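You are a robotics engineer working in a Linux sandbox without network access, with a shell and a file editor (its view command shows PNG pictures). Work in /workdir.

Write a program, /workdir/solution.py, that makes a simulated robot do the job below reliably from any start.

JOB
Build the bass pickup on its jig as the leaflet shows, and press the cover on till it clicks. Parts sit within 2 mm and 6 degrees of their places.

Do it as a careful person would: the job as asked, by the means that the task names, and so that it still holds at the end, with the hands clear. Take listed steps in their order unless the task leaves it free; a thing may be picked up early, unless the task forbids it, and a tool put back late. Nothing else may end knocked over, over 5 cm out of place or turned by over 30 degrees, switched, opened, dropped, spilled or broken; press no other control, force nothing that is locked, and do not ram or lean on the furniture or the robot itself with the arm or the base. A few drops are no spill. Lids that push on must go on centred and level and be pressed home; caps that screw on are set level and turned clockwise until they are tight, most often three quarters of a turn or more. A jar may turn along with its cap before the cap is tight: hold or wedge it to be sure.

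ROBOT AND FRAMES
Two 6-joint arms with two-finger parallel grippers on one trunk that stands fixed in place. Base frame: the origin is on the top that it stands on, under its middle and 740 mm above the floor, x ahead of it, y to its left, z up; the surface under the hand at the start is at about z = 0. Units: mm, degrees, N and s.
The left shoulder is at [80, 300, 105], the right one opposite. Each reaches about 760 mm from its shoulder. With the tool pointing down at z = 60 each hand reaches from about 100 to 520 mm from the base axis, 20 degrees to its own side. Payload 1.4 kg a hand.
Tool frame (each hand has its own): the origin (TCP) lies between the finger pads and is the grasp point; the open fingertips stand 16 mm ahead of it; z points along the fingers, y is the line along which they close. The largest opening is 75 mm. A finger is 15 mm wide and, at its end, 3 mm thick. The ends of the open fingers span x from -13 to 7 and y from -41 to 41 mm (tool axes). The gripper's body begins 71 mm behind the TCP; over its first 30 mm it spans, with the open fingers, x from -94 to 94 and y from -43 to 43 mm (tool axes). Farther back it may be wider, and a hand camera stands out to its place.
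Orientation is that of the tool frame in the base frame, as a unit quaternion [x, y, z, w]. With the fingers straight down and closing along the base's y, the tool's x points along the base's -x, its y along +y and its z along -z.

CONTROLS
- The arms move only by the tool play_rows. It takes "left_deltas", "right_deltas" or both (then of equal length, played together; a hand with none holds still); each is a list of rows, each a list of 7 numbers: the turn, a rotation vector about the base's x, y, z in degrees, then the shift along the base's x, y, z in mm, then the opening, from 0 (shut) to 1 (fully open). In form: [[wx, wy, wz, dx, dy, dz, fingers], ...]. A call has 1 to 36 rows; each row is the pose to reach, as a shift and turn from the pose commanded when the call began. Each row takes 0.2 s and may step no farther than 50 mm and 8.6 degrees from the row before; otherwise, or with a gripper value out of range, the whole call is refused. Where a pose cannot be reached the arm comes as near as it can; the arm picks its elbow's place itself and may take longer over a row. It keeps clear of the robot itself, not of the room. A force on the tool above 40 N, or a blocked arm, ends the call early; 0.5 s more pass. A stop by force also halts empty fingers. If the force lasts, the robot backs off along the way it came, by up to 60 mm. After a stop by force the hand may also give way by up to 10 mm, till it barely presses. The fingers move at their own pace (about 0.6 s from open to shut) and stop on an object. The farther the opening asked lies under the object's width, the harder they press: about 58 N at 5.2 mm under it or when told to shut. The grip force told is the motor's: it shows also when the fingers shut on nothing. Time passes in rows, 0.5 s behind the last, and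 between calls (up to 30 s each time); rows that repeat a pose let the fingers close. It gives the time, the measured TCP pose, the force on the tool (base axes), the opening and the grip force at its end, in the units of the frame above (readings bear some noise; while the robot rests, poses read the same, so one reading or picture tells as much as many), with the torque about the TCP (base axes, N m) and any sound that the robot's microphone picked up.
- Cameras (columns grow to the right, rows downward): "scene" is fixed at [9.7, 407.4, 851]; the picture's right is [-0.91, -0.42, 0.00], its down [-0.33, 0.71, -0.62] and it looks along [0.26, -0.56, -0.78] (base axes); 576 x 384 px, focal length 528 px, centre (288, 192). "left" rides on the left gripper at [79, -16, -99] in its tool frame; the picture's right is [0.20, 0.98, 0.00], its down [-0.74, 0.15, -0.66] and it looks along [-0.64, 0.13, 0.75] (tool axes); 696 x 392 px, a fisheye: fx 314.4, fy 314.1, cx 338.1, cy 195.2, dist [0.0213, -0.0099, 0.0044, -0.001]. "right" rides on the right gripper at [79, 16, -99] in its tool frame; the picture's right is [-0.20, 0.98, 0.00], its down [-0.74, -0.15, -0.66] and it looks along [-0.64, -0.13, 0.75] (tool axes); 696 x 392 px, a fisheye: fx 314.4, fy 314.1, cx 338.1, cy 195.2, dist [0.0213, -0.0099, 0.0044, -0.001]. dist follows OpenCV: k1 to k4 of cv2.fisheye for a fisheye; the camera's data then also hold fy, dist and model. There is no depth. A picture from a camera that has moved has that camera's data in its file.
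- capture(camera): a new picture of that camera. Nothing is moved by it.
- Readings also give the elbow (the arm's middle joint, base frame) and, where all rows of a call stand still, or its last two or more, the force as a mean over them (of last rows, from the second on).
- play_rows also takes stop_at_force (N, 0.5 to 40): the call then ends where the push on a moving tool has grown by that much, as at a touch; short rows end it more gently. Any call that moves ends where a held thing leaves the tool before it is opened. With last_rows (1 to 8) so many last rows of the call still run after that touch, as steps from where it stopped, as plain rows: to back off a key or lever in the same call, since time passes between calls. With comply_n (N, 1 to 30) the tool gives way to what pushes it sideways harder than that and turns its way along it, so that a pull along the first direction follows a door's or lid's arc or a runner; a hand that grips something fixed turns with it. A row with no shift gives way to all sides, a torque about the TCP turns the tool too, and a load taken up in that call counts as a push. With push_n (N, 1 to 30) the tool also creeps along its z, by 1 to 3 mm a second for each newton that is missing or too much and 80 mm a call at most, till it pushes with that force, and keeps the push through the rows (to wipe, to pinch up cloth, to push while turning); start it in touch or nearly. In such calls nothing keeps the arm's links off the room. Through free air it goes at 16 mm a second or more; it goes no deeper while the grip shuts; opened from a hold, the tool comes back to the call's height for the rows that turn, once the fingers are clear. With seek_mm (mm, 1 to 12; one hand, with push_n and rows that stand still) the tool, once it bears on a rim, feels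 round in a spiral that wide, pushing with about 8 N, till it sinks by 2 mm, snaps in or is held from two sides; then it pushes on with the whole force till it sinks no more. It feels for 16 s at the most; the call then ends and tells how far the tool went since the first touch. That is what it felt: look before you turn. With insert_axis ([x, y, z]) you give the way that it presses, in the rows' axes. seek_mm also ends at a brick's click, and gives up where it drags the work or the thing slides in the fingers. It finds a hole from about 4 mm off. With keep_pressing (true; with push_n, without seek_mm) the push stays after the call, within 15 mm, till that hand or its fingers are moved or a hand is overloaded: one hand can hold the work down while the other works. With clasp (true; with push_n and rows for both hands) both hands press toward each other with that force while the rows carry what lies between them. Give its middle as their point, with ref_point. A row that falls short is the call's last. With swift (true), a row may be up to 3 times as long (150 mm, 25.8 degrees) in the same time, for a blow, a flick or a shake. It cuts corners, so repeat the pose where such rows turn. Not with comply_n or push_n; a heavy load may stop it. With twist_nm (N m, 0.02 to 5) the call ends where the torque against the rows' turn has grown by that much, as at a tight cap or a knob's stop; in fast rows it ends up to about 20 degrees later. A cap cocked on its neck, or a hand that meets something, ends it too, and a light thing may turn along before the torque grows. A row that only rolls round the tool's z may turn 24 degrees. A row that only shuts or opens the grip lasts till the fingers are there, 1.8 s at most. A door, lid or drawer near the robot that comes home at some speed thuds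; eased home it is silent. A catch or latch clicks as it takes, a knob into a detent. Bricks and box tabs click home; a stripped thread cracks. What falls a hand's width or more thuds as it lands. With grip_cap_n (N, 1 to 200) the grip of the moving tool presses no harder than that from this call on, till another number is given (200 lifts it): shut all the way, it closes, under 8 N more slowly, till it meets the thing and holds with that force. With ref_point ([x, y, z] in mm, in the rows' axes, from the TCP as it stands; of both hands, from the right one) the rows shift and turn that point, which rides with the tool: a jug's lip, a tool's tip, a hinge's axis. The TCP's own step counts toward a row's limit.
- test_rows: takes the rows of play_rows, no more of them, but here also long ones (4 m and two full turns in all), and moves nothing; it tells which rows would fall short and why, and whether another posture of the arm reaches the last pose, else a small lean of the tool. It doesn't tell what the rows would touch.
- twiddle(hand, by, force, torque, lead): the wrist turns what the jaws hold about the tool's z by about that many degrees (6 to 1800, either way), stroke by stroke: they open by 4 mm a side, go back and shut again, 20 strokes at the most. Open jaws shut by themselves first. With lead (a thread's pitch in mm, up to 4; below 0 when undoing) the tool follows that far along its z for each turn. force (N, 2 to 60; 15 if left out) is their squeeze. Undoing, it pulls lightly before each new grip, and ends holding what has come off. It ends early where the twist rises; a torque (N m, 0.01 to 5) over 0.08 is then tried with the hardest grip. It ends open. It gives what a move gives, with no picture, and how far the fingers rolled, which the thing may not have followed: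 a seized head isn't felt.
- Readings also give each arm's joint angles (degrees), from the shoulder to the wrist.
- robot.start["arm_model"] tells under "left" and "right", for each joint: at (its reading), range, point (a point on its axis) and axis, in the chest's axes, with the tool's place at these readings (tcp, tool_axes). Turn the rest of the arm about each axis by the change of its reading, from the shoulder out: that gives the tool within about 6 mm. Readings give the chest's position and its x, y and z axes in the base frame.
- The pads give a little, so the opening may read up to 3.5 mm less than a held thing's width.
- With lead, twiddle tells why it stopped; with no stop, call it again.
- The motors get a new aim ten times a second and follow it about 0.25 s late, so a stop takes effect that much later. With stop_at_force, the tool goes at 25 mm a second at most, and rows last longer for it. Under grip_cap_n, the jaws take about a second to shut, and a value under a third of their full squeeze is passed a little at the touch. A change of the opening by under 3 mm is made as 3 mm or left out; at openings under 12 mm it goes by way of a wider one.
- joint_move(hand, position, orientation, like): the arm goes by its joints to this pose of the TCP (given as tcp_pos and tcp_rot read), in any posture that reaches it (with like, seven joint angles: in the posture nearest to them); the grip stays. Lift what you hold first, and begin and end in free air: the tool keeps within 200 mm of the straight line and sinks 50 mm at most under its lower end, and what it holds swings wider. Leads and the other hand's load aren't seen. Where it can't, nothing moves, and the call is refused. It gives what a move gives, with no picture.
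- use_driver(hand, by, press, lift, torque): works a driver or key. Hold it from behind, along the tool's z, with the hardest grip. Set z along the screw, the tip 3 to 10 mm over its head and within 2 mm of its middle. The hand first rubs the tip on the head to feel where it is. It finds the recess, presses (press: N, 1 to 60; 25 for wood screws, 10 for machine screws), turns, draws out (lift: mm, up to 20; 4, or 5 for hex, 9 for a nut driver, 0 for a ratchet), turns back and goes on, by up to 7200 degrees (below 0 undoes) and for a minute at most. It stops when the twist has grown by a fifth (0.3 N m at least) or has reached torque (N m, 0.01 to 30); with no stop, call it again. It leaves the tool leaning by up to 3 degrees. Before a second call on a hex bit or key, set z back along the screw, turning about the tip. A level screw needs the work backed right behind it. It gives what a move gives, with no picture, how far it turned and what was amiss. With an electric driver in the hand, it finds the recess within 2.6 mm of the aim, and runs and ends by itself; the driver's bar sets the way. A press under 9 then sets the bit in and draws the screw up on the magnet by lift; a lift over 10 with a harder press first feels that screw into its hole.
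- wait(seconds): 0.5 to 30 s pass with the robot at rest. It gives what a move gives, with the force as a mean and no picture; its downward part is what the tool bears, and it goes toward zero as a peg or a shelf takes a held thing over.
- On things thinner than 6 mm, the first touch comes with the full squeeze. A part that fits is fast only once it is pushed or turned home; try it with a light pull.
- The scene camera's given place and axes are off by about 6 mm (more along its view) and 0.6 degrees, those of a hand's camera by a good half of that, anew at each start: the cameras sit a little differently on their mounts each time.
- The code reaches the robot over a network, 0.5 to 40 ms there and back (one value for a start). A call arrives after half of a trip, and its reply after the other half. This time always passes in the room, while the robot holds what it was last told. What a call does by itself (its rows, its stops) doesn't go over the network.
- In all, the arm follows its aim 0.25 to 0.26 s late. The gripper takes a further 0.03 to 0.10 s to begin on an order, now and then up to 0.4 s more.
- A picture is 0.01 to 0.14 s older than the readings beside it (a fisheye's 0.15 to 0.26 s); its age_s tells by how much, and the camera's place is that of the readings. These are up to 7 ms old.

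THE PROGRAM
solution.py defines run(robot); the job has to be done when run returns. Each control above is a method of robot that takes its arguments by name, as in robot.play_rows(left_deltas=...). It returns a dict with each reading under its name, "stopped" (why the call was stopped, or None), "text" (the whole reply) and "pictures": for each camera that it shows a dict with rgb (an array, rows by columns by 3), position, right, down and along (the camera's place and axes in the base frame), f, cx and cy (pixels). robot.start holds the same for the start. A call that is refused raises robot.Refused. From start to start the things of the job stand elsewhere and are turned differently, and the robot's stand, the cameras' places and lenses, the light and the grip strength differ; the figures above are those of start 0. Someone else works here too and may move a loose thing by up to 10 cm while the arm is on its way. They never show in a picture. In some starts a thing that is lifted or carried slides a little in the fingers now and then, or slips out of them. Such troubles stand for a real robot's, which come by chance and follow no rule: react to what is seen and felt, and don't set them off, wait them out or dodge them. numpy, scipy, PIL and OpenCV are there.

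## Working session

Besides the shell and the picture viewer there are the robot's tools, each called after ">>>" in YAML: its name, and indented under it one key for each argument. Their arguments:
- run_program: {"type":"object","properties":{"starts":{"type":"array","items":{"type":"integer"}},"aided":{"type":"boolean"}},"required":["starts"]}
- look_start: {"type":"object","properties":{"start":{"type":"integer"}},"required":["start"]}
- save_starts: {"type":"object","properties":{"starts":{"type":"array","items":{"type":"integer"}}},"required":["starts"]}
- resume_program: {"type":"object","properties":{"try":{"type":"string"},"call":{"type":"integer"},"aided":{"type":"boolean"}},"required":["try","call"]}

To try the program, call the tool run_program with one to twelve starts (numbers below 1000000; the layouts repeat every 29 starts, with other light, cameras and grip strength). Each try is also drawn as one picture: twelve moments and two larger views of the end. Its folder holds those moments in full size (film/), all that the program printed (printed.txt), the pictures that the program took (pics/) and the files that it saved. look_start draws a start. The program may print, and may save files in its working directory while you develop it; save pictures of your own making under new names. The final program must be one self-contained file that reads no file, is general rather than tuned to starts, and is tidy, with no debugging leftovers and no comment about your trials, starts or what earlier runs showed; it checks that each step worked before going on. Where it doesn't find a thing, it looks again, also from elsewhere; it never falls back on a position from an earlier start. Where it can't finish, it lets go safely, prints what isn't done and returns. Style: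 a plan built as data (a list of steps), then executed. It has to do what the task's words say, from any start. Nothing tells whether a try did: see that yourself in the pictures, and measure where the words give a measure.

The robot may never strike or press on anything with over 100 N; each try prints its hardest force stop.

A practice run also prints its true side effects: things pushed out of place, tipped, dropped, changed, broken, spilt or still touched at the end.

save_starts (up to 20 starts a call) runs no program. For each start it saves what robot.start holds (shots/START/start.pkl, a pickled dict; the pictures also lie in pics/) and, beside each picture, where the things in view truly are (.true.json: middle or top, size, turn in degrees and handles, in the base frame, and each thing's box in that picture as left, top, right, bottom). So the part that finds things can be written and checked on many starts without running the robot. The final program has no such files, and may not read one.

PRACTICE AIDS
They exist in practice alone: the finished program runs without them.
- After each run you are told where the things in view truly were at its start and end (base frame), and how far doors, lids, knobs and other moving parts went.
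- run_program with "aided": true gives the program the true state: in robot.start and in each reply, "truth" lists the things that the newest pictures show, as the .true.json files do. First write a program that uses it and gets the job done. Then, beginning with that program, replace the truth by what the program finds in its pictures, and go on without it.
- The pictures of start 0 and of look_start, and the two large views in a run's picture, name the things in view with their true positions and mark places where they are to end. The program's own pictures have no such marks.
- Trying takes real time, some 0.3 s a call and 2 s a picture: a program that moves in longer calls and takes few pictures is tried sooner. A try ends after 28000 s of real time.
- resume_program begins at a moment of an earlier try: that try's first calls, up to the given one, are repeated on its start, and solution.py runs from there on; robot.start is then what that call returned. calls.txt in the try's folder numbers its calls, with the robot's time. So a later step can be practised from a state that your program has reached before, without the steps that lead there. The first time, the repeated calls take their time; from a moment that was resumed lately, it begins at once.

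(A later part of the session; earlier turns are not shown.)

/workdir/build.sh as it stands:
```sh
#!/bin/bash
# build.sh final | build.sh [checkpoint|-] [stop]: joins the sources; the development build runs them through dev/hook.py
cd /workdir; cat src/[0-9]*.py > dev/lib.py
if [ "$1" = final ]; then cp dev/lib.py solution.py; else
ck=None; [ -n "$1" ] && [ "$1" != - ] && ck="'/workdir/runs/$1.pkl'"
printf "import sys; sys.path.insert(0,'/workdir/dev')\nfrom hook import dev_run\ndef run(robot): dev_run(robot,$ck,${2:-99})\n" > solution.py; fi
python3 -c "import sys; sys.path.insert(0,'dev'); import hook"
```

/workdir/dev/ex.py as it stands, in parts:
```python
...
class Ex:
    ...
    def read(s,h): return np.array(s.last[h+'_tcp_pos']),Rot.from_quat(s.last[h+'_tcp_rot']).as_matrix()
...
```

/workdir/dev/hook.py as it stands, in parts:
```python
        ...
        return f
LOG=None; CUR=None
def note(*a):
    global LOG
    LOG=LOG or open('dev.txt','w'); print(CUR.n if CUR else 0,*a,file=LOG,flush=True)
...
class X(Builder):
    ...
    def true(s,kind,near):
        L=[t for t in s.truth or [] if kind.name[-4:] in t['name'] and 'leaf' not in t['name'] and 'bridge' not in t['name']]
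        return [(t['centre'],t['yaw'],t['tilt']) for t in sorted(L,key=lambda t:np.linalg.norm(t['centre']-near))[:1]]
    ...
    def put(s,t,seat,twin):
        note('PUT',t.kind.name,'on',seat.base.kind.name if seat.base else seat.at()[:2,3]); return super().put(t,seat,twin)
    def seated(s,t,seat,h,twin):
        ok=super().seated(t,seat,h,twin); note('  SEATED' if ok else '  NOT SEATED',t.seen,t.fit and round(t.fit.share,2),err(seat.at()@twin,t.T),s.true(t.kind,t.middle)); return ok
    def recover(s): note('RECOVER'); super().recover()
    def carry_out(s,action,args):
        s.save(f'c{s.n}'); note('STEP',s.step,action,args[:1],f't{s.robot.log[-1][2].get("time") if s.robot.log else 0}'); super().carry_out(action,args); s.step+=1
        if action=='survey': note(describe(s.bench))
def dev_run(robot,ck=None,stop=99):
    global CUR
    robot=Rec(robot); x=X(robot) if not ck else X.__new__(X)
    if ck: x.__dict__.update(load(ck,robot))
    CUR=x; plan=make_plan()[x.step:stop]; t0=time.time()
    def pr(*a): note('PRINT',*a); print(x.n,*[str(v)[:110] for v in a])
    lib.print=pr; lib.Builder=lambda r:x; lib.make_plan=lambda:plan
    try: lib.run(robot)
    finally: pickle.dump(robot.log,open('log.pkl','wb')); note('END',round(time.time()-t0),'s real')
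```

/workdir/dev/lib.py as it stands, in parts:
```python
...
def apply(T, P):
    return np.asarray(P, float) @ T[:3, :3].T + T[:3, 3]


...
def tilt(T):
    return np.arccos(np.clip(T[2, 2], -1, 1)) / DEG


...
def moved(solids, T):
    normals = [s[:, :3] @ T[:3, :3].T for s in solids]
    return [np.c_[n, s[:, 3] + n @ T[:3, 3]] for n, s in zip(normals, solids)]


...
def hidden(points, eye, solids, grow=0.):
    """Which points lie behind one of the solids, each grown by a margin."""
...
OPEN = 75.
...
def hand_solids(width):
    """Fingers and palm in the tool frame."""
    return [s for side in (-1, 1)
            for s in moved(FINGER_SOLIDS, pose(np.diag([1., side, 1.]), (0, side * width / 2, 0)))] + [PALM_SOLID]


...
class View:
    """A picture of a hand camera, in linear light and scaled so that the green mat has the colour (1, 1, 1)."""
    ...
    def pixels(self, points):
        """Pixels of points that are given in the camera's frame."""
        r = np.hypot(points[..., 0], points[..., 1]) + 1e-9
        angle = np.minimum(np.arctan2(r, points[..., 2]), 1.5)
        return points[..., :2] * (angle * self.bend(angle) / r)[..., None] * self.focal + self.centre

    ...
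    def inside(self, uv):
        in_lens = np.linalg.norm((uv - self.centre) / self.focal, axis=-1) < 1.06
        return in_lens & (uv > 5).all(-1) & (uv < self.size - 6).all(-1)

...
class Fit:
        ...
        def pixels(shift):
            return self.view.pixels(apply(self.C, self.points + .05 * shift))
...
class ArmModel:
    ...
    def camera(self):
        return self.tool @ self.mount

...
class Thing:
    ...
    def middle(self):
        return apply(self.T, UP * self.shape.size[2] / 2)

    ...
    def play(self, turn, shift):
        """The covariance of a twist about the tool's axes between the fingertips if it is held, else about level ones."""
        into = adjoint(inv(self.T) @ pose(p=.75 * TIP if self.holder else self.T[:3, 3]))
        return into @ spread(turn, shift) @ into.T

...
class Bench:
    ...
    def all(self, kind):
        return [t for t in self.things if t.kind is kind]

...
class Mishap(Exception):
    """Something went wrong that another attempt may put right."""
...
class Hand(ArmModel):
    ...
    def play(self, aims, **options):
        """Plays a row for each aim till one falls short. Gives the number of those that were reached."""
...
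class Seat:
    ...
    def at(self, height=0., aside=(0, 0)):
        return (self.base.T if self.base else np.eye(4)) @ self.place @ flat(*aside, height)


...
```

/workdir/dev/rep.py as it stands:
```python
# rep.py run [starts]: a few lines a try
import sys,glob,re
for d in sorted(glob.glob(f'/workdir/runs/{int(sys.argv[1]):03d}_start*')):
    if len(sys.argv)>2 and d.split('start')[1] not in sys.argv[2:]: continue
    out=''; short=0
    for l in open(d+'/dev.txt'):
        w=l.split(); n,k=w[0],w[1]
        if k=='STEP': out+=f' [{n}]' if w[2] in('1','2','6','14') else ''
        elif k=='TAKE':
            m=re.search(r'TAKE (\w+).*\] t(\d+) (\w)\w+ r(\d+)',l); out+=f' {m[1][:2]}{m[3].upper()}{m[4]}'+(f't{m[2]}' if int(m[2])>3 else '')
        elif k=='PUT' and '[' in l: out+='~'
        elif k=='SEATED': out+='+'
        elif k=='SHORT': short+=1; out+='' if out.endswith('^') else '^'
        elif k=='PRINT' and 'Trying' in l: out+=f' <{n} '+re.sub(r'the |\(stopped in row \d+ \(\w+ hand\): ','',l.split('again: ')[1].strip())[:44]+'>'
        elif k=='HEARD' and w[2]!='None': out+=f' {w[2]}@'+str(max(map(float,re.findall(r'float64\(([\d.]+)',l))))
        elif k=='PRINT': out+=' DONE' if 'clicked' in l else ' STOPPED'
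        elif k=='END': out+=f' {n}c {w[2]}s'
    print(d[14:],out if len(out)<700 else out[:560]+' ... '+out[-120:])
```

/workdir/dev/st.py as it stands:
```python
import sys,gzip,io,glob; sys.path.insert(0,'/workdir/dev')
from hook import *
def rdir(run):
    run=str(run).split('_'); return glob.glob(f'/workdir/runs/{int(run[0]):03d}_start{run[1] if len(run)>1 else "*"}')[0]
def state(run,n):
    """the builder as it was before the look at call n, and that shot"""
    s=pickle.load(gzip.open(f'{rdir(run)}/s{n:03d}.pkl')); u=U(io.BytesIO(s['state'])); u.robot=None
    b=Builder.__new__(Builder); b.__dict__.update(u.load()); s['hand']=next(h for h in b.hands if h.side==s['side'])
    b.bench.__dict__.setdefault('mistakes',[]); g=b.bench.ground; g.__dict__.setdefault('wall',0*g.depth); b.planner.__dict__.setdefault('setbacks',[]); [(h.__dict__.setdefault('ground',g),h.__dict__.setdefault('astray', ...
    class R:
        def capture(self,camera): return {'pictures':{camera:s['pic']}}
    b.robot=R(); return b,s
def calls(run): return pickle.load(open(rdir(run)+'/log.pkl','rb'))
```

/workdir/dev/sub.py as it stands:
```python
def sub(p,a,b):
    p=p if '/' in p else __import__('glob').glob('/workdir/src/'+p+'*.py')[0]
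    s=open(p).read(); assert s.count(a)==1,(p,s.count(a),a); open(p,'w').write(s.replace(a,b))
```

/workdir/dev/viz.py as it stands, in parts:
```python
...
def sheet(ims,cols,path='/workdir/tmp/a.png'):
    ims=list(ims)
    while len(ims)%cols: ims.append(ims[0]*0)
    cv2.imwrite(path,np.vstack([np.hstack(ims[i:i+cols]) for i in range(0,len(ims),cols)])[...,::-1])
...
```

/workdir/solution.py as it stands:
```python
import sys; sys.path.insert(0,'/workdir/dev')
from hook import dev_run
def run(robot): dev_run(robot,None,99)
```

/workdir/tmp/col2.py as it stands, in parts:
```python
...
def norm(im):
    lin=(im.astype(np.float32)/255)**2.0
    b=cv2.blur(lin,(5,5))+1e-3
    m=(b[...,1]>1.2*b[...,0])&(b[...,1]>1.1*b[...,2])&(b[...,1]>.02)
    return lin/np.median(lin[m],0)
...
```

```bash
cd /workdir && python3 - <<'E'
import sys; sys.path.insert(0,'dev')
from sub import sub
sub('dev/hook.py',"""        note('PUT',t.kind.name,'on',seat.base.kind.name if seat.base else seat.at()[:2,3]); return super().put(t,seat,twin)
""","""        note('PUT',t.kind.name,'on',seat.base.kind.name if seat.base else seat.at()[:2,3])
        if seat.base and s.step in CHAOS and s.step not in s.__dict__.setdefault('dropped',[]):
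            s.dropped.append(s.step); h=t.holder; dice=np.random.default_rng(int(abs(h.read[0,3])*1000)+s.step+SEED)
            def send(control,rows,**o):
                del h.send; k=int(dice.integers(1,max(len(rows)-1,2))); w=min((h.width+9)/OPEN,1)
                rows=[r[:6]+[w] if i>=k else r for i,r in enumerate(rows)][:k+3]; r=h.send(control,rows,**o)
                for x in s.hands: x.note(r)
                h.aim=h.read; h.opening=0; h.play([h.aim]*4); s.lastdrop=t.kind; note('DROP',t.kind.name,k,len(rows)); raise Mishap('dropped on purpose')
            h.send=send
        return super().put(t,seat,twin)
""")
sub('dev/hook.py',"""    def recover(s): note('RECOVER'); super().recover()
""","""    def recover(s):
        note('RECOVER'); super().recover(); k=s.__dict__.pop('lastdrop',None)
        if k: note('LANDED',k.name,s.true(k,s.clue),'found',[(t.middle.round().tolist(),round(tilt(t.T))) for t in s.bench.all(k) if t.loose and np.linalg.norm(t.middle-s.clue)<130])
""")
sub('dev/hook.py',"""; super().carry_out(action,args); s.step+=1
""","""
        try: super().carry_out(action,args)
        except (Failure,KeyError) as e:
            if not CHAOS: raise
            note('PRINT','Trying again: FAILED',e)
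        s.step+=1
""")
sub('dev/hook.py',"LOG=None; CUR=None","LOG=None; CUR=None; CHAOS=(); SEED=0")
sub('dev/hook.py',"def dev_run(robot,ck=None,stop=99):\n    global CUR\n","def dev_run(robot,ck=None,stop=99,chaos=(),seed=0):\n    global CUR,CHAOS,SEED\n    CHAOS,SEED=chaos,seed\n")
sub('dev/rep.py',"        elif k=='SEATED'","        elif k=='LANDED': out+=' {'+re.sub(r'[ ()\\[\\]]|\\.0','',l.split('[',1)[1].strip()).replace('found',' f')+'}'\n        elif k=='SEATED'")
sub('dev/rep.py',"elif k=='PRINT' and 'Trying' in l: out+=","elif k=='PRINT' and 'purpose' in l: out+=f' !{n}'\n        elif k=='PRINT' and 'Trying' in l: out+=")
sub('dev/rep.py',"len(out)<700 else out[:560]","len(out)<1100 else out[:950]")
E
sed -i 's/dev_run(robot,$ck,${2:-99})/dev_run(robot,$ck,${2:-99},[${3}],${4:-0})/' build.sh; sed -i "s/def pr(\*a): note('PRINT',\*a); print(x.n,\*\[str(v)\[:110\] for v in a\])/def pr(*a): note('PRINT',*a); ('Trying' in str(a[0])) or print(x.n,*[str(v)[:60] for v in a])/" dev/hook.py; grep -n "def pr" dev/hook.py; ./build.sh - 99 2,3,4,5,7,9,11,13,14; cat solution.py
```

```text
87:    def pr(*a): note('PRINT',*a); ('Trying' in str(a[0])) or print(x.n,*[str(v)[:60] for v in a])
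import sys; sys.path.insert(0,'/workdir/dev')
from hook import dev_run
def run(robot): dev_run(robot,None,99,[2,3,4,5,7,9,11,13,14],0)
```

>>> run_program:
  starts: [24,25,26,27,28,12,3,5,7,9]
  aided: true

```text
start 24: the program ran to its end; ended at 1327 s after 954 calls; force stops 0; side effects: none; picture: runs/021_start24/film.png
truly, at the start (base frame, mm): brass base plate middle [274.0, 224.0, 12.0], turned 146.0 degrees; alnico bar middle [358.0, 135.0, 18.0], turned -90.0 degrees; wound coil middle [426.0, -215.0, 6.0], turned 178.0 degrees; wound coil middle [459.0, -10.0, 6.0], turned -126.0 degrees; pole piece middle [335.0, -162.0, 11.0], turned -179.0 degrees; pole piece middle [308.0, -347.0, 11.0], turned 104.0 degrees; pole piece middle [356.0, -95.0, 20.0], turned 61.0 degrees; pole piece middle [401.0, -131.0, 11.0], turned 64.0 degrees; pole piece middle [401.0, 38.0, 11.0], turned -146.0 degrees; pole piece middle [412.0, -283.0, 11.0], turned 9.0 degrees; pickup cover middle [163.0, 10.0, 11.0], turned -33.0 degrees; knurled post nut middle [398.0, -385.0, 5.0], turned 90.0 degrees; knurled post nut middle [458.0, -385.0, 5.0], turned 90.0 degrees; brass saddle middle [318.0, -385.0, 8.0], turned -79.0 degrees; bridge bar middle [438.0, -445.0, 5.0], turned -90.0 degrees; brass saddle middle [258.0, -385.0, 8.0], turned -99.0 degrees
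truly, at the end (base frame, mm): brass base plate middle [328.0, -50.0, 29.0], turned 90.0 degrees; wound coil middle [313.0, -50.0, 35.0], turned -90.0 degrees; wound coil middle [434.0, -35.0, 9.0], turned -86.0 degrees; pole piece middle [81.0, -7.0, 11.0], turned -119.0 degrees; pole piece middle [308.0, -347.0, 11.0], turned 104.0 degrees; pole piece middle [361.0, -114.0, 14.0], turned 28.0 degrees; pole piece middle [412.0, -283.0, 11.0], turned 9.0 degrees; pickup cover middle [328.0, -50.0, 33.0], turned 89.0 degrees; brass saddle middle [258.0, -445.0, 8.0], turned -84.0 degrees; brass saddle middle [258.0, -385.0, 8.0], turned -99.0 degrees; brass saddle middle [318.0, -445.0, 8.0], turned -94.0 degrees; brass saddle middle [318.0, -385.0, 8.0], turned -79.0 degrees; knurled post nut middle [398.0, -385.0, 5.0], turned 90.0 degrees; bridge bar middle [438.0, -445.0, 5.0], turned -90.0 degrees; knurled post nut middle [458.0, -385.0, 5.0], turned 90.0 degrees; red bass body middle [383.0, -724.0, 32.0], turned -90.0 degrees
954 The pickup is built and its cover has clicked.

start 25: the program ran to its end; ended at 1409 s after 1084 calls; force stops 0; side effects: none; picture: runs/021_start25/film.png
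truly, at the start (base frame, mm): brass base plate middle [393.0, 247.0, 20.0], turned -111.0 degrees; alnico bar middle [358.0, 390.0, 18.0], turned -91.0 degrees; wound coil middle [387.0, 286.0, 6.0], turned 166.0 degrees; wound coil middle [159.0, 202.0, 6.0], turned 78.0 degrees; pole piece middle [179.0, -50.0, 11.0], turned -179.0 degrees; pole piece middle [506.0, 33.0, 11.0], turned -74.0 degrees; pole piece middle [511.0, 307.0, 11.0], turned 148.0 degrees; pole piece middle [244.0, 230.0, 11.0], turned 56.0 degrees; pole piece middle [205.0, 30.0, 11.0], turned 165.0 degrees; pole piece middle [366.0, 86.0, 11.0], turned -35.0 degrees; pole piece middle [236.0, 163.0, 11.0], turned 69.0 degrees; pole piece middle [425.0, -33.0, 11.0], turned -27.0 degrees; pickup cover middle [329.0, 528.0, 11.0], turned -65.0 degrees; bridge bar middle [438.0, -195.0, 5.0], turned -90.0 degrees; brass saddle middle [318.0, -195.0, 8.0], turned -94.0 degrees; red bass body middle [383.0, -474.0, 32.0], turned -90.0 degrees
truly, at the end (base frame, mm): brass base plate middle [328.0, 200.0, 29.0], turned 90.0 degrees; wound coil middle [343.0, 201.0, 35.0], turned 90.0 degrees; wound coil middle [313.0, 201.0, 35.0], turned 90.0 degrees; pole piece middle [343.0, 191.0, 34.0], turned -140.0 degrees; pole piece middle [379.0, 179.0, 5.0], turned 41.0 degrees; pole piece middle [343.0, 210.0, 34.0], turned -54.0 degrees; pole piece middle [313.0, 210.0, 34.0], turned 38.0 degrees; pole piece middle [314.0, 229.0, 34.0], turned -141.0 degrees; pole piece middle [313.0, 191.0, 34.0], turned -12.0 degrees; pole piece middle [313.0, 172.0, 34.0], turned 78.0 degrees; pole piece middle [343.0, 172.0, 34.0], turned -103.0 degrees; pickup cover middle [328.0, 200.0, 33.0], turned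 -90.0 degrees; red bass body middle [383.0, -474.0, 32.0], turned -90.0 degrees; brass saddle middle [318.0, -195.0, 8.0], turned -94.0 degrees; bridge bar middle [438.0, -195.0, 5.0], turned -90.0 degrees; knurled post nut middle [398.0, -135.0, 5.0], turned 90.0 degrees
1084 The pickup is built and its cover has clicked.

start 26: the program ran to its end; ended at 1087 s after 828 calls; force stops 0; side effects: none; picture: runs/021_start26/film.png
truly, at the start (base frame, mm): brass base plate middle [211.0, 54.0, 23.0], turned 113.0 degrees; alnico bar middle [330.0, 343.0, 8.0], turned -85.0 degrees; wound coil middle [195.0, -48.0, 6.0], turned -62.0 degrees; wound coil middle [219.0, 63.0, 6.0], turned -5.0 degrees; pole piece middle [401.0, 222.0, 11.0], turned 73.0 degrees; pole piece middle [414.0, 14.0, 11.0], turned -176.0 degrees; pole piece middle [237.0, 239.0, 11.0], turned -116.0 degrees; pole piece middle [146.0, 192.0, 11.0], turned -147.0 degrees; pole piece middle [251.0, -136.0, 11.0], turned -119.0 degrees; pole piece middle [401.0, 81.0, 11.0], turned -99.0 degrees; pole piece middle [427.0, -74.0, 11.0], turned 141.0 degrees; pole piece middle [197.0, 203.0, 11.0], turned -103.0 degrees; pickup cover middle [458.0, 416.0, 11.0], turned 60.0 degrees; bridge bar middle [438.0, -245.0, 5.0], turned -90.0 degrees; brass saddle middle [318.0, -245.0, 8.0], turned -94.0 degrees; knurled post nut middle [398.0, -185.0, 5.0], turned 90.0 degrees
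truly, at the end (base frame, mm): brass base plate middle [328.0, 150.0, 29.0], turned 90.0 degrees; wound coil middle [258.0, 107.0, 9.0], turned -65.0 degrees; wound coil middle [313.0, 150.0, 35.0], turned -90.0 degrees; pole piece middle [408.0, 185.0, 5.0], turned 16.0 degrees; pole piece middle [313.0, 179.0, 34.0], turned 144.0 degrees; pole piece middle [313.0, 141.0, 34.0], turned -127.0 degrees; pole piece middle [189.0, 186.0, 11.0], turned -145.0 degrees; pole piece middle [251.0, -136.0, 11.0], turned -119.0 degrees; pole piece middle [313.0, 122.0, 34.0], turned -109.0 degrees; pole piece middle [427.0, -74.0, 11.0], turned 141.0 degrees; pole piece middle [313.0, 160.0, 34.0], turned -106.0 degrees; pickup cover middle [328.0, 150.0, 33.0], turned -90.0 degrees; brass saddle middle [258.0, -245.0, 8.0], turned -84.0 degrees; red bass body middle [383.0, -524.0, 32.0], turned -90.0 degrees; brass saddle middle [318.0, -245.0, 8.0], turned -94.0 degrees; brass saddle middle [258.0, -185.0, 8.0], turned -99.0 degrees
828 The pickup is built and its cover has clicked.

start 27: the program ran to its end; ended at 1070 s after 790 calls; force stops 0; side effects: none; picture: runs/021_start27/film.png
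truly, at the start (base frame, mm): brass base plate middle [273.0, 91.0, 24.0], turned -21.0 degrees; alnico bar middle [358.0, 135.0, 18.0], turned -90.0 degrees; wound coil middle [142.0, -105.0, 6.0], turned 158.0 degrees; wound coil middle [469.0, -212.0, 6.0], turned -83.0 degrees; pole piece middle [310.0, -158.0, 11.0], turned 116.0 degrees; pole piece middle [232.0, -27.0, 11.0], turned -86.0 degrees; pole piece middle [354.0, -182.0, 11.0], turned -160.0 degrees; pole piece middle [291.0, -74.0, 20.0], turned -124.0 degrees; pole piece middle [447.0, 27.0, 11.0], turned 143.0 degrees; pole piece middle [155.0, -13.0, 11.0], turned 136.0 degrees; pole piece middle [213.0, -55.0, 11.0], turned 108.0 degrees; pole piece middle [402.0, -145.0, 11.0], turned -81.0 degrees; pickup cover middle [444.0, 232.0, 11.0], turned -149.0 degrees; knurled post nut middle [398.0, -385.0, 5.0], turned 90.0 degrees; knurled post nut middle [458.0, -385.0, 5.0], turned 90.0 degrees; brass saddle middle [318.0, -385.0, 8.0], turned -79.0 degrees
truly, at the end (base frame, mm): brass base plate middle [328.0, -50.0, 29.0], turned -90.0 degrees; wound coil middle [260.0, 14.0, 9.0], turned -85.0 degrees; wound coil middle [313.0, -50.0, 35.0], turned -90.0 degrees; pole piece middle [354.0, -182.0, 11.0], turned -160.0 degrees; pole piece middle [155.0, -13.0, 11.0], turned 136.0 degrees; pole piece middle [214.0, -55.0, 11.0], turned 108.0 degrees; pole piece middle [402.0, -145.0, 11.0], turned -81.0 degrees; pickup cover middle [328.0, -50.0, 33.0], turned 90.0 degrees; brass saddle middle [258.0, -445.0, 8.0], turned -84.0 degrees; brass saddle middle [258.0, -385.0, 8.0], turned -99.0 degrees; brass saddle middle [318.0, -445.0, 8.0], turned -94.0 degrees; brass saddle middle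 [318.0, -385.0, 8.0], turned -79.0 degrees; knurled post nut middle [398.0, -385.0, 5.0], turned 90.0 degrees; bridge bar middle [438.0, -445.0, 5.0], turned -90.0 degrees; knurled post nut middle [458.0, -385.0, 5.0], turned 90.0 degrees; red bass body middle [383.0, -724.0, 32.0], turned -90.0 degrees
790 The pickup is built and its cover has clicked.

start 28: the program ran to its end; ended at 2502 s after 1870 calls; force stops 0; side effects: none; picture: runs/021_start28/film.png
truly, at the start (base frame, mm): brass base plate middle [398.0, 49.0, 15.0], turned -176.0 degrees; alnico bar middle [358.0, 135.0, 18.0], turned -90.0 degrees; wound coil middle [189.0, -129.0, 6.0], turned -34.0 degrees; wound coil middle [198.0, -32.0, 6.0], turned 3.0 degrees; pole piece middle [504.0, -140.0, 11.0], turned -86.0 degrees; pole piece middle [410.0, -149.0, 11.0], turned 25.0 degrees; pole piece middle [443.0, -54.0, 11.0], turned -26.0 degrees; pole piece middle [227.0, -72.0, 11.0], turned 100.0 degrees; pole piece middle [474.0, -197.0, 11.0], turned 97.0 degrees; pole piece middle [400.0, -225.0, 11.0], turned -32.0 degrees; pole piece middle [361.0, -166.0, 11.0], turned -57.0 degrees; pole piece middle [119.0, -139.0, 11.0], turned -56.0 degrees; pickup cover middle [128.0, 83.0, 11.0], turned -98.0 degrees; knurled post nut middle [398.0, -385.0, 5.0], turned 90.0 degrees; knurled post nut middle [458.0, -385.0, 5.0], turned 90.0 degrees; brass saddle middle [318.0, -385.0, 8.0], turned -79.0 degrees
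truly, at the end (base frame, mm): brass base plate middle [328.0, -50.0, 29.0], turned 90.0 degrees; alnico bar middle [325.0, -27.0, 29.0], turned -101.0 degrees; wound coil middle [343.0, -50.0, 36.0], turned 90.0 degrees; wound coil middle [203.0, -3.0, 6.0], turned -117.0 degrees; pole piece middle [474.0, -197.0, 11.0], turned 97.0 degrees; pole piece middle [400.0, -225.0, 11.0], turned -32.0 degrees; pole piece middle [119.0, -139.0, 11.0], turned -56.0 degrees; pickup cover middle [228.0, 9.0, 17.0], turned -88.0 degrees; brass saddle middle [258.0, -445.0, 8.0], turned -84.0 degrees; brass saddle middle [258.0, -385.0, 8.0], turned -99.0 degrees; brass saddle middle [318.0, -445.0, 8.0], turned -94.0 degrees; brass saddle middle [318.0, -385.0, 8.0], turned -79.0 degrees; knurled post nut middle [398.0, -385.0, 5.0], turned 90.0 degrees; bridge bar middle [438.0, -445.0, 5.0], turned -90.0 degrees; knurled post nut middle [458.0, -385.0, 5.0], turned 90.0 degrees; red bass body middle [383.0, -724.0, 32.0], turned -90.0 degrees
1870 The pickup is built and its cover has clicked.

start 12: the program ran to its end; ended at 1569 s after 1063 calls; force stops 0; side effects: none; picture: runs/021_start12/film.png
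truly, at the start (base frame, mm): brass base plate middle [249.0, 471.0, 21.0], turned -111.0 degrees; alnico bar middle [358.0, 485.0, 18.0], turned -90.0 degrees; wound coil middle [468.0, 226.0, 6.0], turned -9.0 degrees; wound coil middle [422.0, 328.0, 6.0], turned 114.0 degrees; pole piece middle [214.0, 368.0, 11.0], turned 118.0 degrees; pole piece middle [234.0, 239.0, 11.0], turned -2.0 degrees; pole piece middle [334.0, 406.0, 11.0], turned -11.0 degrees; pole piece middle [427.0, 406.0, 11.0], turned -95.0 degrees; pole piece middle [238.0, 274.0, 11.0], turned 174.0 degrees; pole piece middle [544.0, 67.0, 11.0], turned -88.0 degrees; pole piece middle [459.0, 169.0, 11.0], turned -78.0 degrees; pickup cover middle [441.0, 508.0, 11.0], turned -94.0 degrees; red bass body middle [383.0, -374.0, 32.0], turned -90.0 degrees; bridge bar middle [438.0, -95.0, 5.0], turned -90.0 degrees; pickup leaflet middle [642.0, 315.0, 133.0], turned -90.0 degrees; brass saddle middle [318.0, -95.0, 8.0], turned -94.0 degrees
truly, at the end (base frame, mm): brass base plate middle [328.0, 300.0, 29.0], turned 90.0 degrees; alnico bar middle [371.0, 449.0, 9.0], turned -143.0 degrees; wound coil middle [323.0, 291.0, 35.0], turned -87.0 degrees; wound coil middle [343.0, 300.0, 35.0], turned 90.0 degrees; pole piece middle [544.0, 67.0, 11.0], turned -88.0 degrees; pole piece middle [459.0, 169.0, 11.0], turned -78.0 degrees; pickup cover middle [417.0, 434.0, 15.0], turned -122.0 degrees; red bass body middle [383.0, -374.0, 32.0], turned -90.0 degrees; brass saddle middle [258.0, -95.0, 8.0], turned -84.0 degrees; brass saddle middle [258.0, -35.0, 8.0], turned -99.0 degrees
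1063 The pickup is built and its cover has clicked.

start 3: the program ran to its end; ended at 1570 s after 1190 calls; force stops 0; side effects: none; picture: runs/021_start3/film.png
truly, at the start (base frame, mm): brass base plate middle [215.0, 24.0, 9.0], turned 99.0 degrees; alnico bar middle [358.0, 235.0, 18.0], turned -90.0 degrees; wound coil middle [164.0, -171.0, 6.0], turned 55.0 degrees; wound coil middle [382.0, -147.0, 6.0], turned 113.0 degrees; pole piece middle [428.0, -49.0, 11.0], turned -61.0 degrees; pole piece middle [469.0, -196.0, 11.0], turned -49.0 degrees; pole piece middle [230.0, 141.0, 11.0], turned 121.0 degrees; pole piece middle [360.0, 155.0, 11.0], turned 42.0 degrees; pole piece middle [514.0, -95.0, 11.0], turned 54.0 degrees; pole piece middle [401.0, 22.0, 11.0], turned -26.0 degrees; pole piece middle [107.0, -17.0, 11.0], turned 74.0 degrees; pole piece middle [440.0, -109.0, 11.0], turned -63.0 degrees; pickup cover middle [459.0, 111.0, 11.0], turned 70.0 degrees; knurled post nut middle [398.0, -285.0, 5.0], turned 90.0 degrees; knurled post nut middle [458.0, -285.0, 5.0], turned 90.0 degrees; bridge bar middle [438.0, -345.0, 5.0], turned -90.0 degrees
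truly, at the end (base frame, mm): brass base plate middle [328.0, 50.0, 29.0], turned 90.0 degrees; alnico bar middle [326.0, 178.0, 14.0], turned -86.0 degrees; wound coil middle [313.0, 50.0, 35.0], turned 90.0 degrees; wound coil middle [343.0, 50.0, 35.0], turned -90.0 degrees; pole piece middle [343.0, 22.0, 34.0], turned -99.0 degrees; pole piece middle [343.0, 60.0, 34.0], turned 89.0 degrees; pole piece middle [313.0, 41.0, 34.0], turned 103.0 degrees; pole piece middle [313.0, 60.0, 34.0], turned 73.0 degrees; pole piece middle [343.0, 79.0, 34.0], turned 25.0 degrees; pole piece middle [313.0, 22.0, 34.0], turned -79.0 degrees; pole piece middle [343.0, 41.0, 34.0], turned -105.0 degrees; pole piece middle [313.0, 79.0, 34.0], turned -120.0 degrees; pickup cover middle [328.0, 50.0, 33.0], turned 90.0 degrees; brass saddle middle [258.0, -345.0, 8.0], turned -84.0 degrees; brass saddle middle [318.0, -345.0, 8.0], turned -94.0 degrees; brass saddle middle [258.0, -285.0, 8.0], turned -99.0 degrees
1190 The pickup is built and its cover has clicked.

start 5: the program ran to its end; ended at 2389 s after 1755 calls; force stops 0; side effects: none; picture: runs/021_start5/film.png
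truly, at the start (base frame, mm): brass base plate middle [191.0, -44.0, 9.0], turned -74.0 degrees; alnico bar middle [358.0, 235.0, 18.0], turned -90.0 degrees; wound coil middle [90.0, -47.0, 6.0], turned 90.0 degrees; wound coil middle [441.0, -128.0, 6.0], turned 59.0 degrees; pole piece middle [497.0, 165.0, 11.0], turned -129.0 degrees; pole piece middle [242.0, 146.0, 11.0], turned -58.0 degrees; pole piece middle [399.0, 112.0, 11.0], turned -57.0 degrees; pole piece middle [415.0, 215.0, 11.0], turned -88.0 degrees; pole piece middle [302.0, -8.0, 20.0], turned 162.0 degrees; pole piece middle [297.0, 30.0, 20.0], turned 80.0 degrees; pole piece middle [115.0, -167.0, 11.0], turned 133.0 degrees; pole piece middle [318.0, -247.0, 11.0], turned -61.0 degrees; pickup cover middle [434.0, 6.0, 11.0], turned 117.0 degrees; knurled post nut middle [398.0, -285.0, 5.0], turned 90.0 degrees; knurled post nut middle [458.0, -285.0, 5.0], turned 90.0 degrees; bridge bar middle [438.0, -345.0, 5.0], turned -90.0 degrees
truly, at the end (base frame, mm): brass base plate middle [328.0, 50.0, 29.0], turned -90.0 degrees; alnico bar middle [328.0, 50.0, 26.0], turned -90.0 degrees; wound coil middle [313.0, 50.0, 35.0], turned 90.0 degrees; wound coil middle [342.0, 50.0, 35.0], turned 90.0 degrees; pole piece middle [392.0, 79.0, 5.0], turned 90.0 degrees; pickup cover middle [176.0, 3.0, 11.0], turned 1.0 degrees; brass saddle middle [258.0, -345.0, 8.0], turned -84.0 degrees; brass saddle middle [318.0, -345.0, 8.0], turned -94.0 degrees; brass saddle middle [258.0, -285.0, 8.0], turned -99.0 degrees; brass saddle middle [318.0, -285.0, 8.0], turned -79.0 degrees; red bass body middle [383.0, -624.0, 32.0], turned -90.0 degrees; knurled post nut middle [398.0, -285.0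, 5.0], turned 90.0 degrees; bridge bar middle [438.0, -345.0, 5.0], turned -90.0 degrees; knurled post nut middle [458.0, -285.0, 5.0], turned 90.0 degrees; bridge leaflet middle [642.0, -480.0, 133.0], turned -90.0 degrees
1755 The pickup is built and its cover has clicked.

start 7: the program ran to its end; ended at 1411 s after 1092 calls; force stops 0; side effects: none; picture: runs/021_start7/film.png
truly, at the start (base frame, mm): brass base plate middle [218.0, 79.0, 19.0], turned -31.0 degrees; alnico bar middle [334.0, 46.0, 8.0], turned -82.0 degrees; wound coil middle [419.0, -305.0, 6.0], turned 13.0 degrees; wound coil middle [172.0, -98.0, 6.0], turned -32.0 degrees; pole piece middle [213.0, -225.0, 11.0], turned -97.0 degrees; pole piece middle [417.0, -35.0, 11.0], turned 1.0 degrees; pole piece middle [466.0, -103.0, 11.0], turned -36.0 degrees; pole piece middle [256.0, -121.0, 11.0], turned -178.0 degrees; pole piece middle [302.0, -161.0, 20.0], turned -69.0 degrees; pole piece middle [254.0, -175.0, 11.0], turned -72.0 degrees; pole piece middle [335.0, -455.0, 11.0], turned 170.0 degrees; pole piece middle [437.0, -162.0, 11.0], turned 155.0 degrees; pickup cover middle [406.0, 141.0, 11.0], turned 102.0 degrees; knurled post nut middle [398.0, -485.0, 5.0], turned 90.0 degrees; knurled post nut middle [458.0, -485.0, 5.0], turned 90.0 degrees; brass saddle middle [318.0, -485.0, 8.0], turned -79.0 degrees
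truly, at the end (base frame, mm): brass base plate middle [328.0, -150.0, 29.0], turned -90.0 degrees; wound coil middle [343.0, -151.0, 35.0], turned -90.0 degrees; pole piece middle [313.0, -122.0, 34.0], turned -80.0 degrees; pole piece middle [343.0, -141.0, 34.0], turned -39.0 degrees; pole piece middle [343.0, -179.0, 34.0], turned -77.0 degrees; pole piece middle [270.0, -149.0, 5.0], turned -65.0 degrees; pole piece middle [313.0, -160.0, 34.0], turned -79.0 degrees; pole piece middle [313.0, -179.0, 34.0], turned -73.0 degrees; pole piece middle [343.0, -160.0, 34.0], turned -144.0 degrees; pole piece middle [313.0, -141.0, 34.0], turned 174.0 degrees; pickup cover middle [328.0, -150.0, 33.0], turned 90.0 degrees; brass saddle middle [258.0, -485.0, 8.0], turned -99.0 degrees; brass saddle middle [258.0, -545.0, 8.0], turned -84.0 degrees; brass saddle middle [318.0, -485.0, 8.0], turned -79.0 degrees; brass saddle middle [318.0, -545.0, 8.0], turned -94.0 degrees; knurled post nut middle [398.0, -485.0, 5.0], turned 90.0 degrees
1092 The pickup is built and its cover has clicked.

start 9: the program ran to its end; ended at 5375 s after 4089 calls; force stops 0; side effects: none; picture: runs/021_start9/film.png
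truly, at the start (base frame, mm): brass base plate middle [408.0, 40.0, 21.0], turned 148.0 degrees; alnico bar middle [332.0, 249.0, 8.0], turned -84.0 degrees; wound coil middle [425.0, 26.0, 6.0], turned -35.0 degrees; wound coil middle [401.0, -94.0, 6.0], turned 172.0 degrees; pole piece middle [464.0, -246.0, 11.0], turned -170.0 degrees; pole piece middle [300.0, 56.0, 20.0], turned 79.0 degrees; pole piece middle [300.0, 111.0, 20.0], turned 11.0 degrees; pole piece middle [217.0, -119.0, 11.0], turned 178.0 degrees; pole piece middle [127.0, -186.0, 11.0], turned -152.0 degrees; pole piece middle [349.0, -168.0, 11.0], turned 44.0 degrees; pole piece middle [476.0, -135.0, 11.0], turned 180.0 degrees; pole piece middle [148.0, -2.0, 11.0], turned -105.0 degrees; pickup cover middle [458.0, 220.0, 11.0], turned 23.0 degrees; knurled post nut middle [398.0, -285.0, 5.0], turned 90.0 degrees; knurled post nut middle [458.0, -285.0, 5.0], turned 90.0 degrees; bridge bar middle [438.0, -345.0, 5.0], turned -90.0 degrees
truly, at the end (base frame, mm): brass base plate middle [328.0, 50.0, 29.0], turned 90.0 degrees; alnico bar middle [316.0, 135.0, 17.0], turned -60.0 degrees; wound coil middle [343.0, 50.0, 35.0], turned -90.0 degrees; wound coil middle [313.0, 50.0, 35.0], turned -90.0 degrees; pole piece middle [343.0, 22.0, 34.0], turned -177.0 degrees; pole piece middle [313.0, 79.0, 34.0], turned 11.0 degrees; pole piece middle [313.0, 41.0, 34.0], turned -169.0 degrees; pole piece middle [313.0, 22.0, 34.0], turned 176.0 degrees; pickup cover middle [325.0, 51.0, 44.0], turned 91.0 degrees; brass saddle middle [258.0, -345.0, 8.0], turned -84.0 degrees; brass saddle middle [318.0, -345.0, 8.0], turned -94.0 degrees; brass saddle middle [258.0, -285.0,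 8.0], turned -99.0 degrees; brass saddle middle [318.0, -285.0, 8.0], turned -79.0 degrees; red bass body middle [383.0, -624.0, 32.0], turned -90.0 degrees; knurled post nut middle [398.0, -285.0, 5.0], turned 90.0 degrees; bridge bar middle [438.0, -345.0, 5.0], turned -90.0 degrees
4089 The pickup is built and its cover has clicked.
```

```bash
cd /workdir && for d in runs/021_start*; do echo "== ${d#runs/}"; grep -E "LANDED|FAILED" $d/dev.txt | sed -E 's/PRINT Trying again: //; s/LANDED //; s/\.0//g; s/pole piece/pole/; s/base plate/plate/; s/[][() ]+/ /g; s/, /,/g' | grep -v "FAILED '" | cut -c1-95 | tr '\n' ';'; echo; done
```

```text
== 021_start12
56 plate 283,417,18 ,-166,19 found 282,424,10 ,20 ;127 bar 371,451,13 ,-142,35 found ;404 FAILED no bar is to be seen;446 coil 387,287,6 ,-85,0 found 390,294,6 ,0 ;511 coil 322,291,35 ,-85,66 found ;676 FAILED no coil is to be seen;739 pole 337,400,11 ,-14,0 found 426,414,11 ,0 ,337,406,11 ,0 ;836 pole 343,310,34 ,-56,0 found 388,359,5 ,90 ;893 cover 417,434,15 ,-122,8 found ;1062 FAILED no cover is to be seen;
== 021_start24
139 plate 307,63,31 ,108,5 found ;259 bar 347,90,8 ,-45,180 found 344,90,9 ,1 ;329 coil 385,-44,6 ,-81,0 found ;394 coil 313,-51,35 ,-90,0 found ;589 FAILED no coil is to be seen;652 pole 313,-22,34 ,89,0 found 377,15,11 ,0 ;762 pole 313,-60,34 ,-173,0 found ;819 cover 163,10,11 ,-33,0 found ;
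== 021_start25
60 plate 357,221,27 ,146,18 found ;131 bar found 323,376,7 ,1 ;198 coil 382,281,6 ,112,180 found 380,284,6 ,0 ;258 coil 346,212,32 ,94,157 found 341,217,32 ,22 ;359 pole 313,171,34 ,78,0 found 241,236,11 ,0 ;453 pole 314,210,34 ,38,0 found 391,265,5 ,90 ;556 pole 313,172,34 ,78,0 found 275,116,11 ,0 ;806 pole 343,210,34 ,-54,180 found ;1006 FAILED no pole is to be seen;1032 cover 353,384,16 ,-72,0 found 355,388,16 ,0 ;
== 021_start26
60 plate 283,110,20 ,93,24 found ;187 bar 324,270,7 ,-88,6 found 332,275,7 ,2 ;246 coil 244,83,6 ,-31,0 found 254,85,6 ,0 ;333 coil 313,150,35 ,-90,0 found ;554 FAILED no coil is to be seen;621 pole 313,122,34 ,-109,0 found ;713 pole 313,160,34 ,-107,0 found ;775 cover 385,263,14 ,-20,3 found 392,267,14 ,3 ;
== 021_start27
93 plate 278,69,22 ,-26,20 found ;164 bar 354,70,7 ,-68,6 found 346,72,5 ,1 ;225 coil 267,-51,9 ,-84,90 found ;474 FAILED no coil is to be seen;556 pole 313,-78,34 ,-149,0 found 204,-52,11 ,0 ,300,-156,11 ,0 ,270,-25,12 ,0 ,272,-43,11 ,0 ;652 pole 313,-40,34 ,-132,0 found 270,-25,12 ,0 ,205,-52,11 ,0 ;713 cover 332,-48,42 ,94,20 found ;
== 021_start28
62 plate 382,21,16 ,104,14 found 380,19,8 ,14 ;133 bar 329,-25,28 ,-92,4 found ;342 FAILED no bar is to be seen;364 coil 260,-33,6 ,91,180 found ;873 FAILED it didn't work in several attempts;897 coil 327,-50,36 ,92,4 found 261,-37,6 ,0 ;1496 pole 444,-53,11 ,-26,0 found 412,-150,11 ,0 ,445,-54,11 ,0 ;1600 pole 343,-41,34 ,101,2 found 251,-50,5 ,90 ;1663 cover 228,9,17 ,-88,13 found ;1869 FAILED no cover is to be seen;
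== 021_start3
61 plate 216,22,9 ,99,0 found 225,22,-2 ,0 ;126 bar 326,178,14 ,-86,91 found ;323 FAILED no bar is to be seen;348 coil 353,-62,11 ,100,7 found 362,-62,11 ,7 ;444 coil 313,50,35 ,90,0 found 363,-60,11 ,7 ;545 pole 312,22,34 ,-80,0 found 358,111,22 ,0 ;650 pole 313,41,34 ,102,0 found 401,14,5 ,90 ;748 pole 163,20,5 ,17,90 found 172,22,5 ,90 ;977 pole 343,41,34 ,-105,180 found ;1123 cover 443,104,11 ,73,0 found 453,104,11 ,0 ;
== 021_start5
136 plate 325,47,33 ,-83,3 found 313,41,25 ,2 ;202 bar 347,135,11 ,-38,16 found ;275 coil 441,-125,6 ,58,0 found 427,-132,6 ,0 ;338 coil 404,-71,6 ,88,0 found 390,-78,6 ,0 ;447 pole 312,22,34 ,177,0 found 238,52,11 ,0 ;553 pole 312,60,34 ,98,0 found ;657 pole 318,-245,11 ,-61,0 found 303,-251,11 ,0 ;791 pole 313,79,34 ,-115,0 found ;997 FAILED no pole is to be seen;1063 cover 216,37,11 ,-73,180 found ;1754 FAILED no cover is to be seen;
== 021_start7
101 plate 264,-24,21 ,-55,27 found 274,-21,14 ,27 ;239 bar 331,3,8 ,-83,0 found 337,4,7 ,0 ;308 coil 213,-117,6 ,-51,0 found 220,-118,6 ,0 ;370 coil 313,-141,47 ,-81,0 found ;515 pole 313,-178,34 ,-73,0 found 258,-81,11 ,0 ,278,-149,5 ,90 ;614 pole 313,-140,34 ,174,0 found 278,-149,5 ,90 ,380,-67,16 ,0 ;709 pole 314,-121,34 ,-80,0 found 278,-149,5 ,90 ,386,-67,11 ,0 ;1010 FAILED no pole is to be seen;1033 cover 392,75,18 ,91,16 found 397,77,19 ,16 ;
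== 021_start9
136 plate 365,47,26 ,88,11 found 360,43,19 ,11 ;198 bar 317,133,18 ,-60,25 found ;398 FAILED no bar is to be seen;423 coil 398,46,6 ,-70,0 found 394,42,6 ,0 ;512 coil 312,50,35 ,-90,0 found 422,5,6 ,0 ;617 pole 312,79,34 ,12,0 found 238,26,5 ,90 ;720 pole 312,41,34 ,179,0 found 239,26,5 ,90 ,270,47,5 ,90 ;827 pole 342,40,34 ,-139,0 found 239,26,4 ,90 ,271,47,5 ,90 ;1949 FAILED it didn't work in several attempts;2227 FAILED no pole is to be seen;2434 FAILED no pole is to be seen;2460 cover 445,201,11 ,11,0 found 439,198,11 ,0 ;4088 FAILED it didn't work in several attempts;
```

```bash
cd /workdir && cat > dev/crop.py <<'E'
# crop.py cols size scale run:n:name[:x,y] ... : the true place of a thing, cut out of pictures (n: first look from there on that shows it)
from st import *
cols,size,sc=int(sys.argv[1]),int(sys.argv[2]),float(sys.argv[3]); ims=[]
for a in sys.argv[4:]:
    run,n,xy=a.split(':'); p=np.array(eval(xy),float); best=None
    for f in sorted(glob.glob(rdir(run)+'/s*.pkl'),key=lambda f:int(f.split('/s')[-1][:-4])):
        m=int(f.split('/s')[-1][:-4])
        if m<int(n): continue
        b,s=state(run,m); h=s['hand']; v=View(s['pic']); c=apply(inv(h.camera),p); uv=v.pixels(c[None])
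        if c[2]>0 and np.linalg.norm(c)<260 and v.inside(uv)[0] and not hidden(p[None],h.camera[:3,3],moved(hand_solids(h.width),h.tool),8)[0]: break
    im=cv2.getRectSubPix(np.ascontiguousarray(s['pic']['rgb']).astype(np.uint8),(size,size),tuple(map(float,uv[0])))
    im=cv2.resize(im[::-1,::-1],None,fx=sc,fy=sc,interpolation=cv2.INTER_CUBIC); cv2.putText(im,f'{run}:{m}',(3,14),0,.5,(255,255,0),1); ims.append(im)
sheet(ims,cols)
E
cd dev && python3 crop.py 4 200 1.8 21_12:125:371,451,13 21_3:124:326,178,14 21_9:196:317,133,18 21_28:131:329,-25,28 21_24:392:434,-35,9 21_26:331:258,107,9 21_27:223:267,-51,9 21_12:509:322,291,35 21_12:891:417,434,15 21_28:1661:228,9,17 21_5:1061:216,37,11 21_27:711:332,-48,42
```

```text
(no output)
```

View /workdir/tmp/a.png

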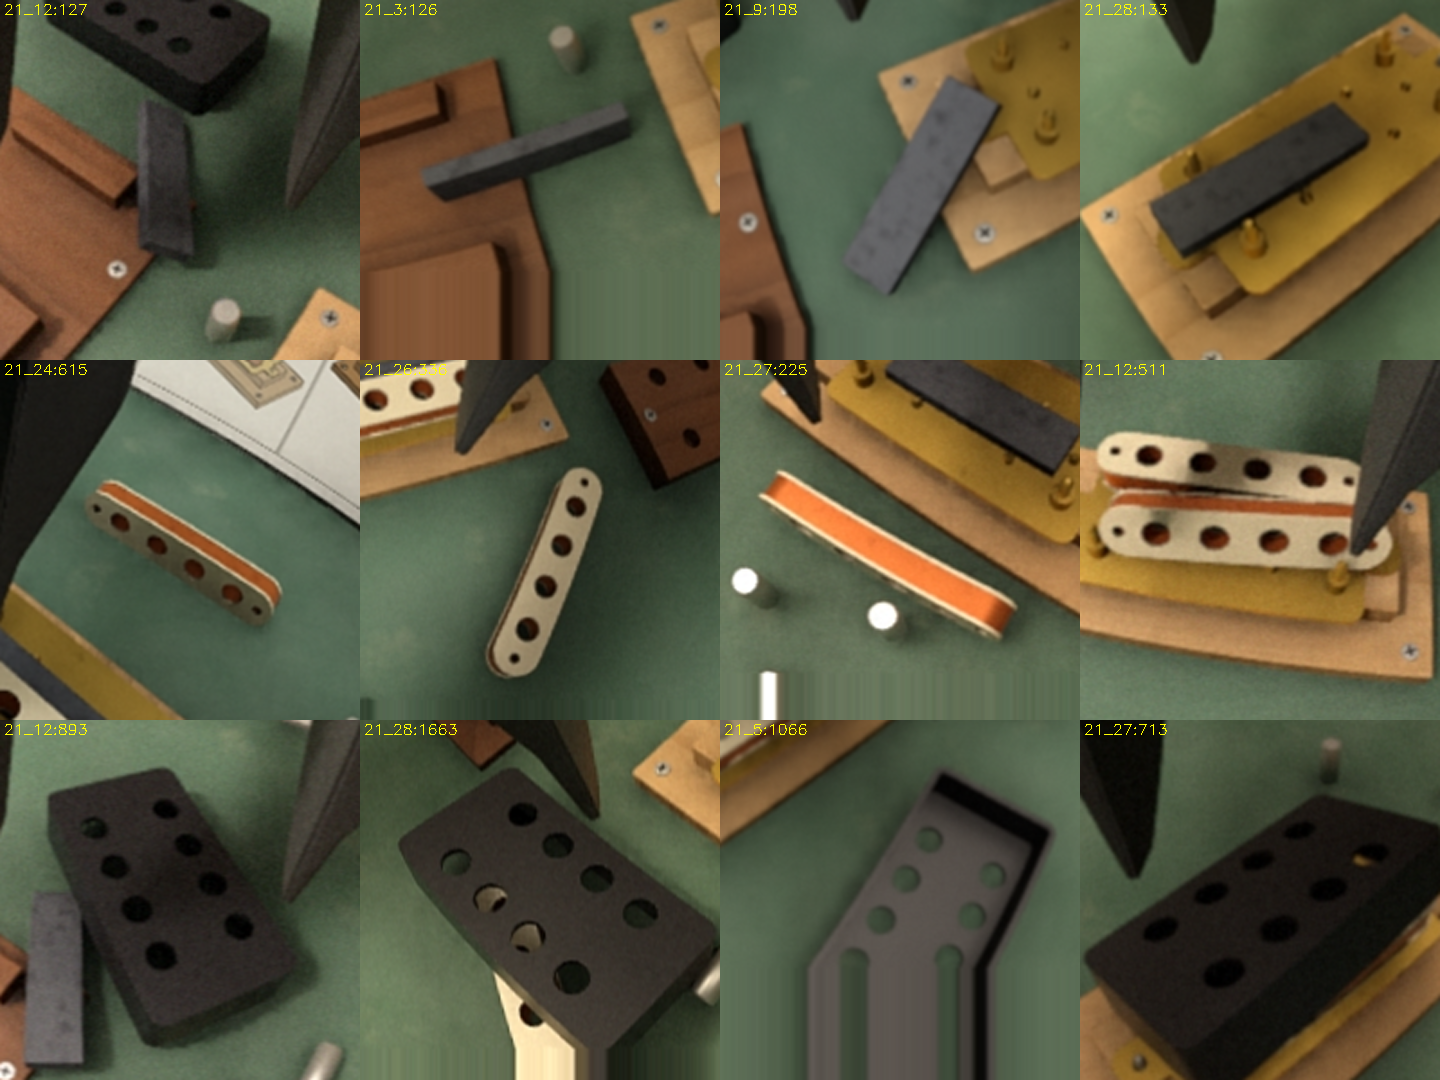

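```bash
cd /workdir/dev && python3 crop.py 5 100 2.8 21_25:804:379,179,5 21_25:830:379,179,5 21_5:789:392,79,5 21_5:815:392,79,5 21_26:711:408,185,5 21_7:513:270,-149,5 21_7:800:270,-149,5 21_9:718:270,47,5 21_9:615:239,26,5 21_24:760:361,-114,14; cd ..; for s in 7 9 25 5; do python3 dev/rep.py 21 $s | sed -E 's/\{[^}]*\}//g' | cut -c1-50 >/dev/null; echo "== $s"; grep -E "PRINT|TAKE pole|STEP" runs/021_start$s/dev.txt | awk -v lo=$(case $s in 7) echo 780;; 9) echo 880;; 25) echo 800;; 5) echo 780;; esac) '$1>=lo' | head -12 | cut -c1-130; done
```

```text
== 7
795 STEP 13 fit ('pole piece 8',) tNone
797 TAKE pole piece [ 278. -149.    5.] t90 right r265 grip [-13.  -0.  21.] [-76.  -0. 163.] 22.5
799 PRINT Trying again: the pole piece isn't where it was.
810 TAKE pole piece [ 278. -150.    5.] t90 right r265 grip [-13.  -0.  21.] [-76.  -0. 163.] 22.5
812 PRINT Trying again: the pole piece isn't where it was.
820 TAKE pole piece [ 278. -151.    5.] t90 right r264 grip [-13.   0.   6.] [  -0. -110.   -0.] 22.5
822 PRINT Trying again: the pole piece isn't where it was.
1010 PRINT Trying again: FAILED no pole piece is to be seen
1010 STEP 14 fit ('cover',) tNone
1030 PRINT Trying again: dropped on purpose.
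1078 STEP 15 snap ('cover',) tNone
1091 STEP 16 retire () t1406.8
== 9
886 TAKE pole piece [271.  47.   5.] t90 left r329 grip [-12.  -0.  23.] [-67.  -0. 167.] 16.5
927 TAKE pole piece [197.  32.  11.] t0 left r301 grip [ 0.  0. 30.] [  0.   0. -85.] 22.5
1039 PRINT Trying again: the pole piece doesn't go in.
1061 TAKE pole piece [245.  65.  11.] t1 left r299 grip [ 0.  0. 30.] [  0.   0. -27.] 22.5
1168 PRINT Trying again: the pole piece doesn't go in.
1195 TAKE pole piece [211.  42.  11.] t0 left r299 grip [ 0.  0. 30.] [  0.   0. -36.] 22.5
1307 PRINT Trying again: the pole piece doesn't go in.
1330 TAKE pole piece [242.  66.  11.] t0 left r297 grip [ 0.  0. 30.] [  0.   0. -14.] 22.5
1435 PRINT Trying again: the pole piece doesn't go in.
1458 TAKE pole piece [212.  40.  11.] t0 left r301 grip [ 0.  0. 30.] [  0.   0. -66.] 22.5
1567 PRINT Trying again: the pole piece doesn't go in.
1591 TAKE pole piece [243.  66.  11.] t0 left r297 grip [ 0.  0. 30.] [  0.   0. -42.] 22.5
== 25
803 PRINT Trying again: dropped on purpose.
836 PRINT Trying again: no hand gets at the pole piece.
1006 PRINT Trying again: FAILED no pole piece is to be seen
1006 STEP 14 fit ('cover',) tNone
1029 PRINT Trying again: dropped on purpose.
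1072 STEP 15 snap ('cover',) tNone
1083 STEP 16 retire () t1405.0
1084 PRINT The pickup is built and its cover has clicked.
== 5
788 PRINT Trying again: dropped on purpose.
997 PRINT Trying again: FAILED no pole piece is to be seen
997 STEP 14 fit ('cover',) tNone
1018 PRINT Trying again: the cover can't be set down as it is held.
1060 PRINT Trying again: dropped on purpose.
1214 PRINT Trying again: the cover doesn't go in.
1359 PRINT Trying again: the cover doesn't go in.
1506 PRINT Trying again: the cover doesn't go in.
1534 PRINT Trying again: the cover isn't where it was.
1754 PRINT Trying again: FAILED no cover is to be seen
1754 STEP 15 snap ('cover',) tNone
1754 PRINT Trying again: FAILED 'cover'
```

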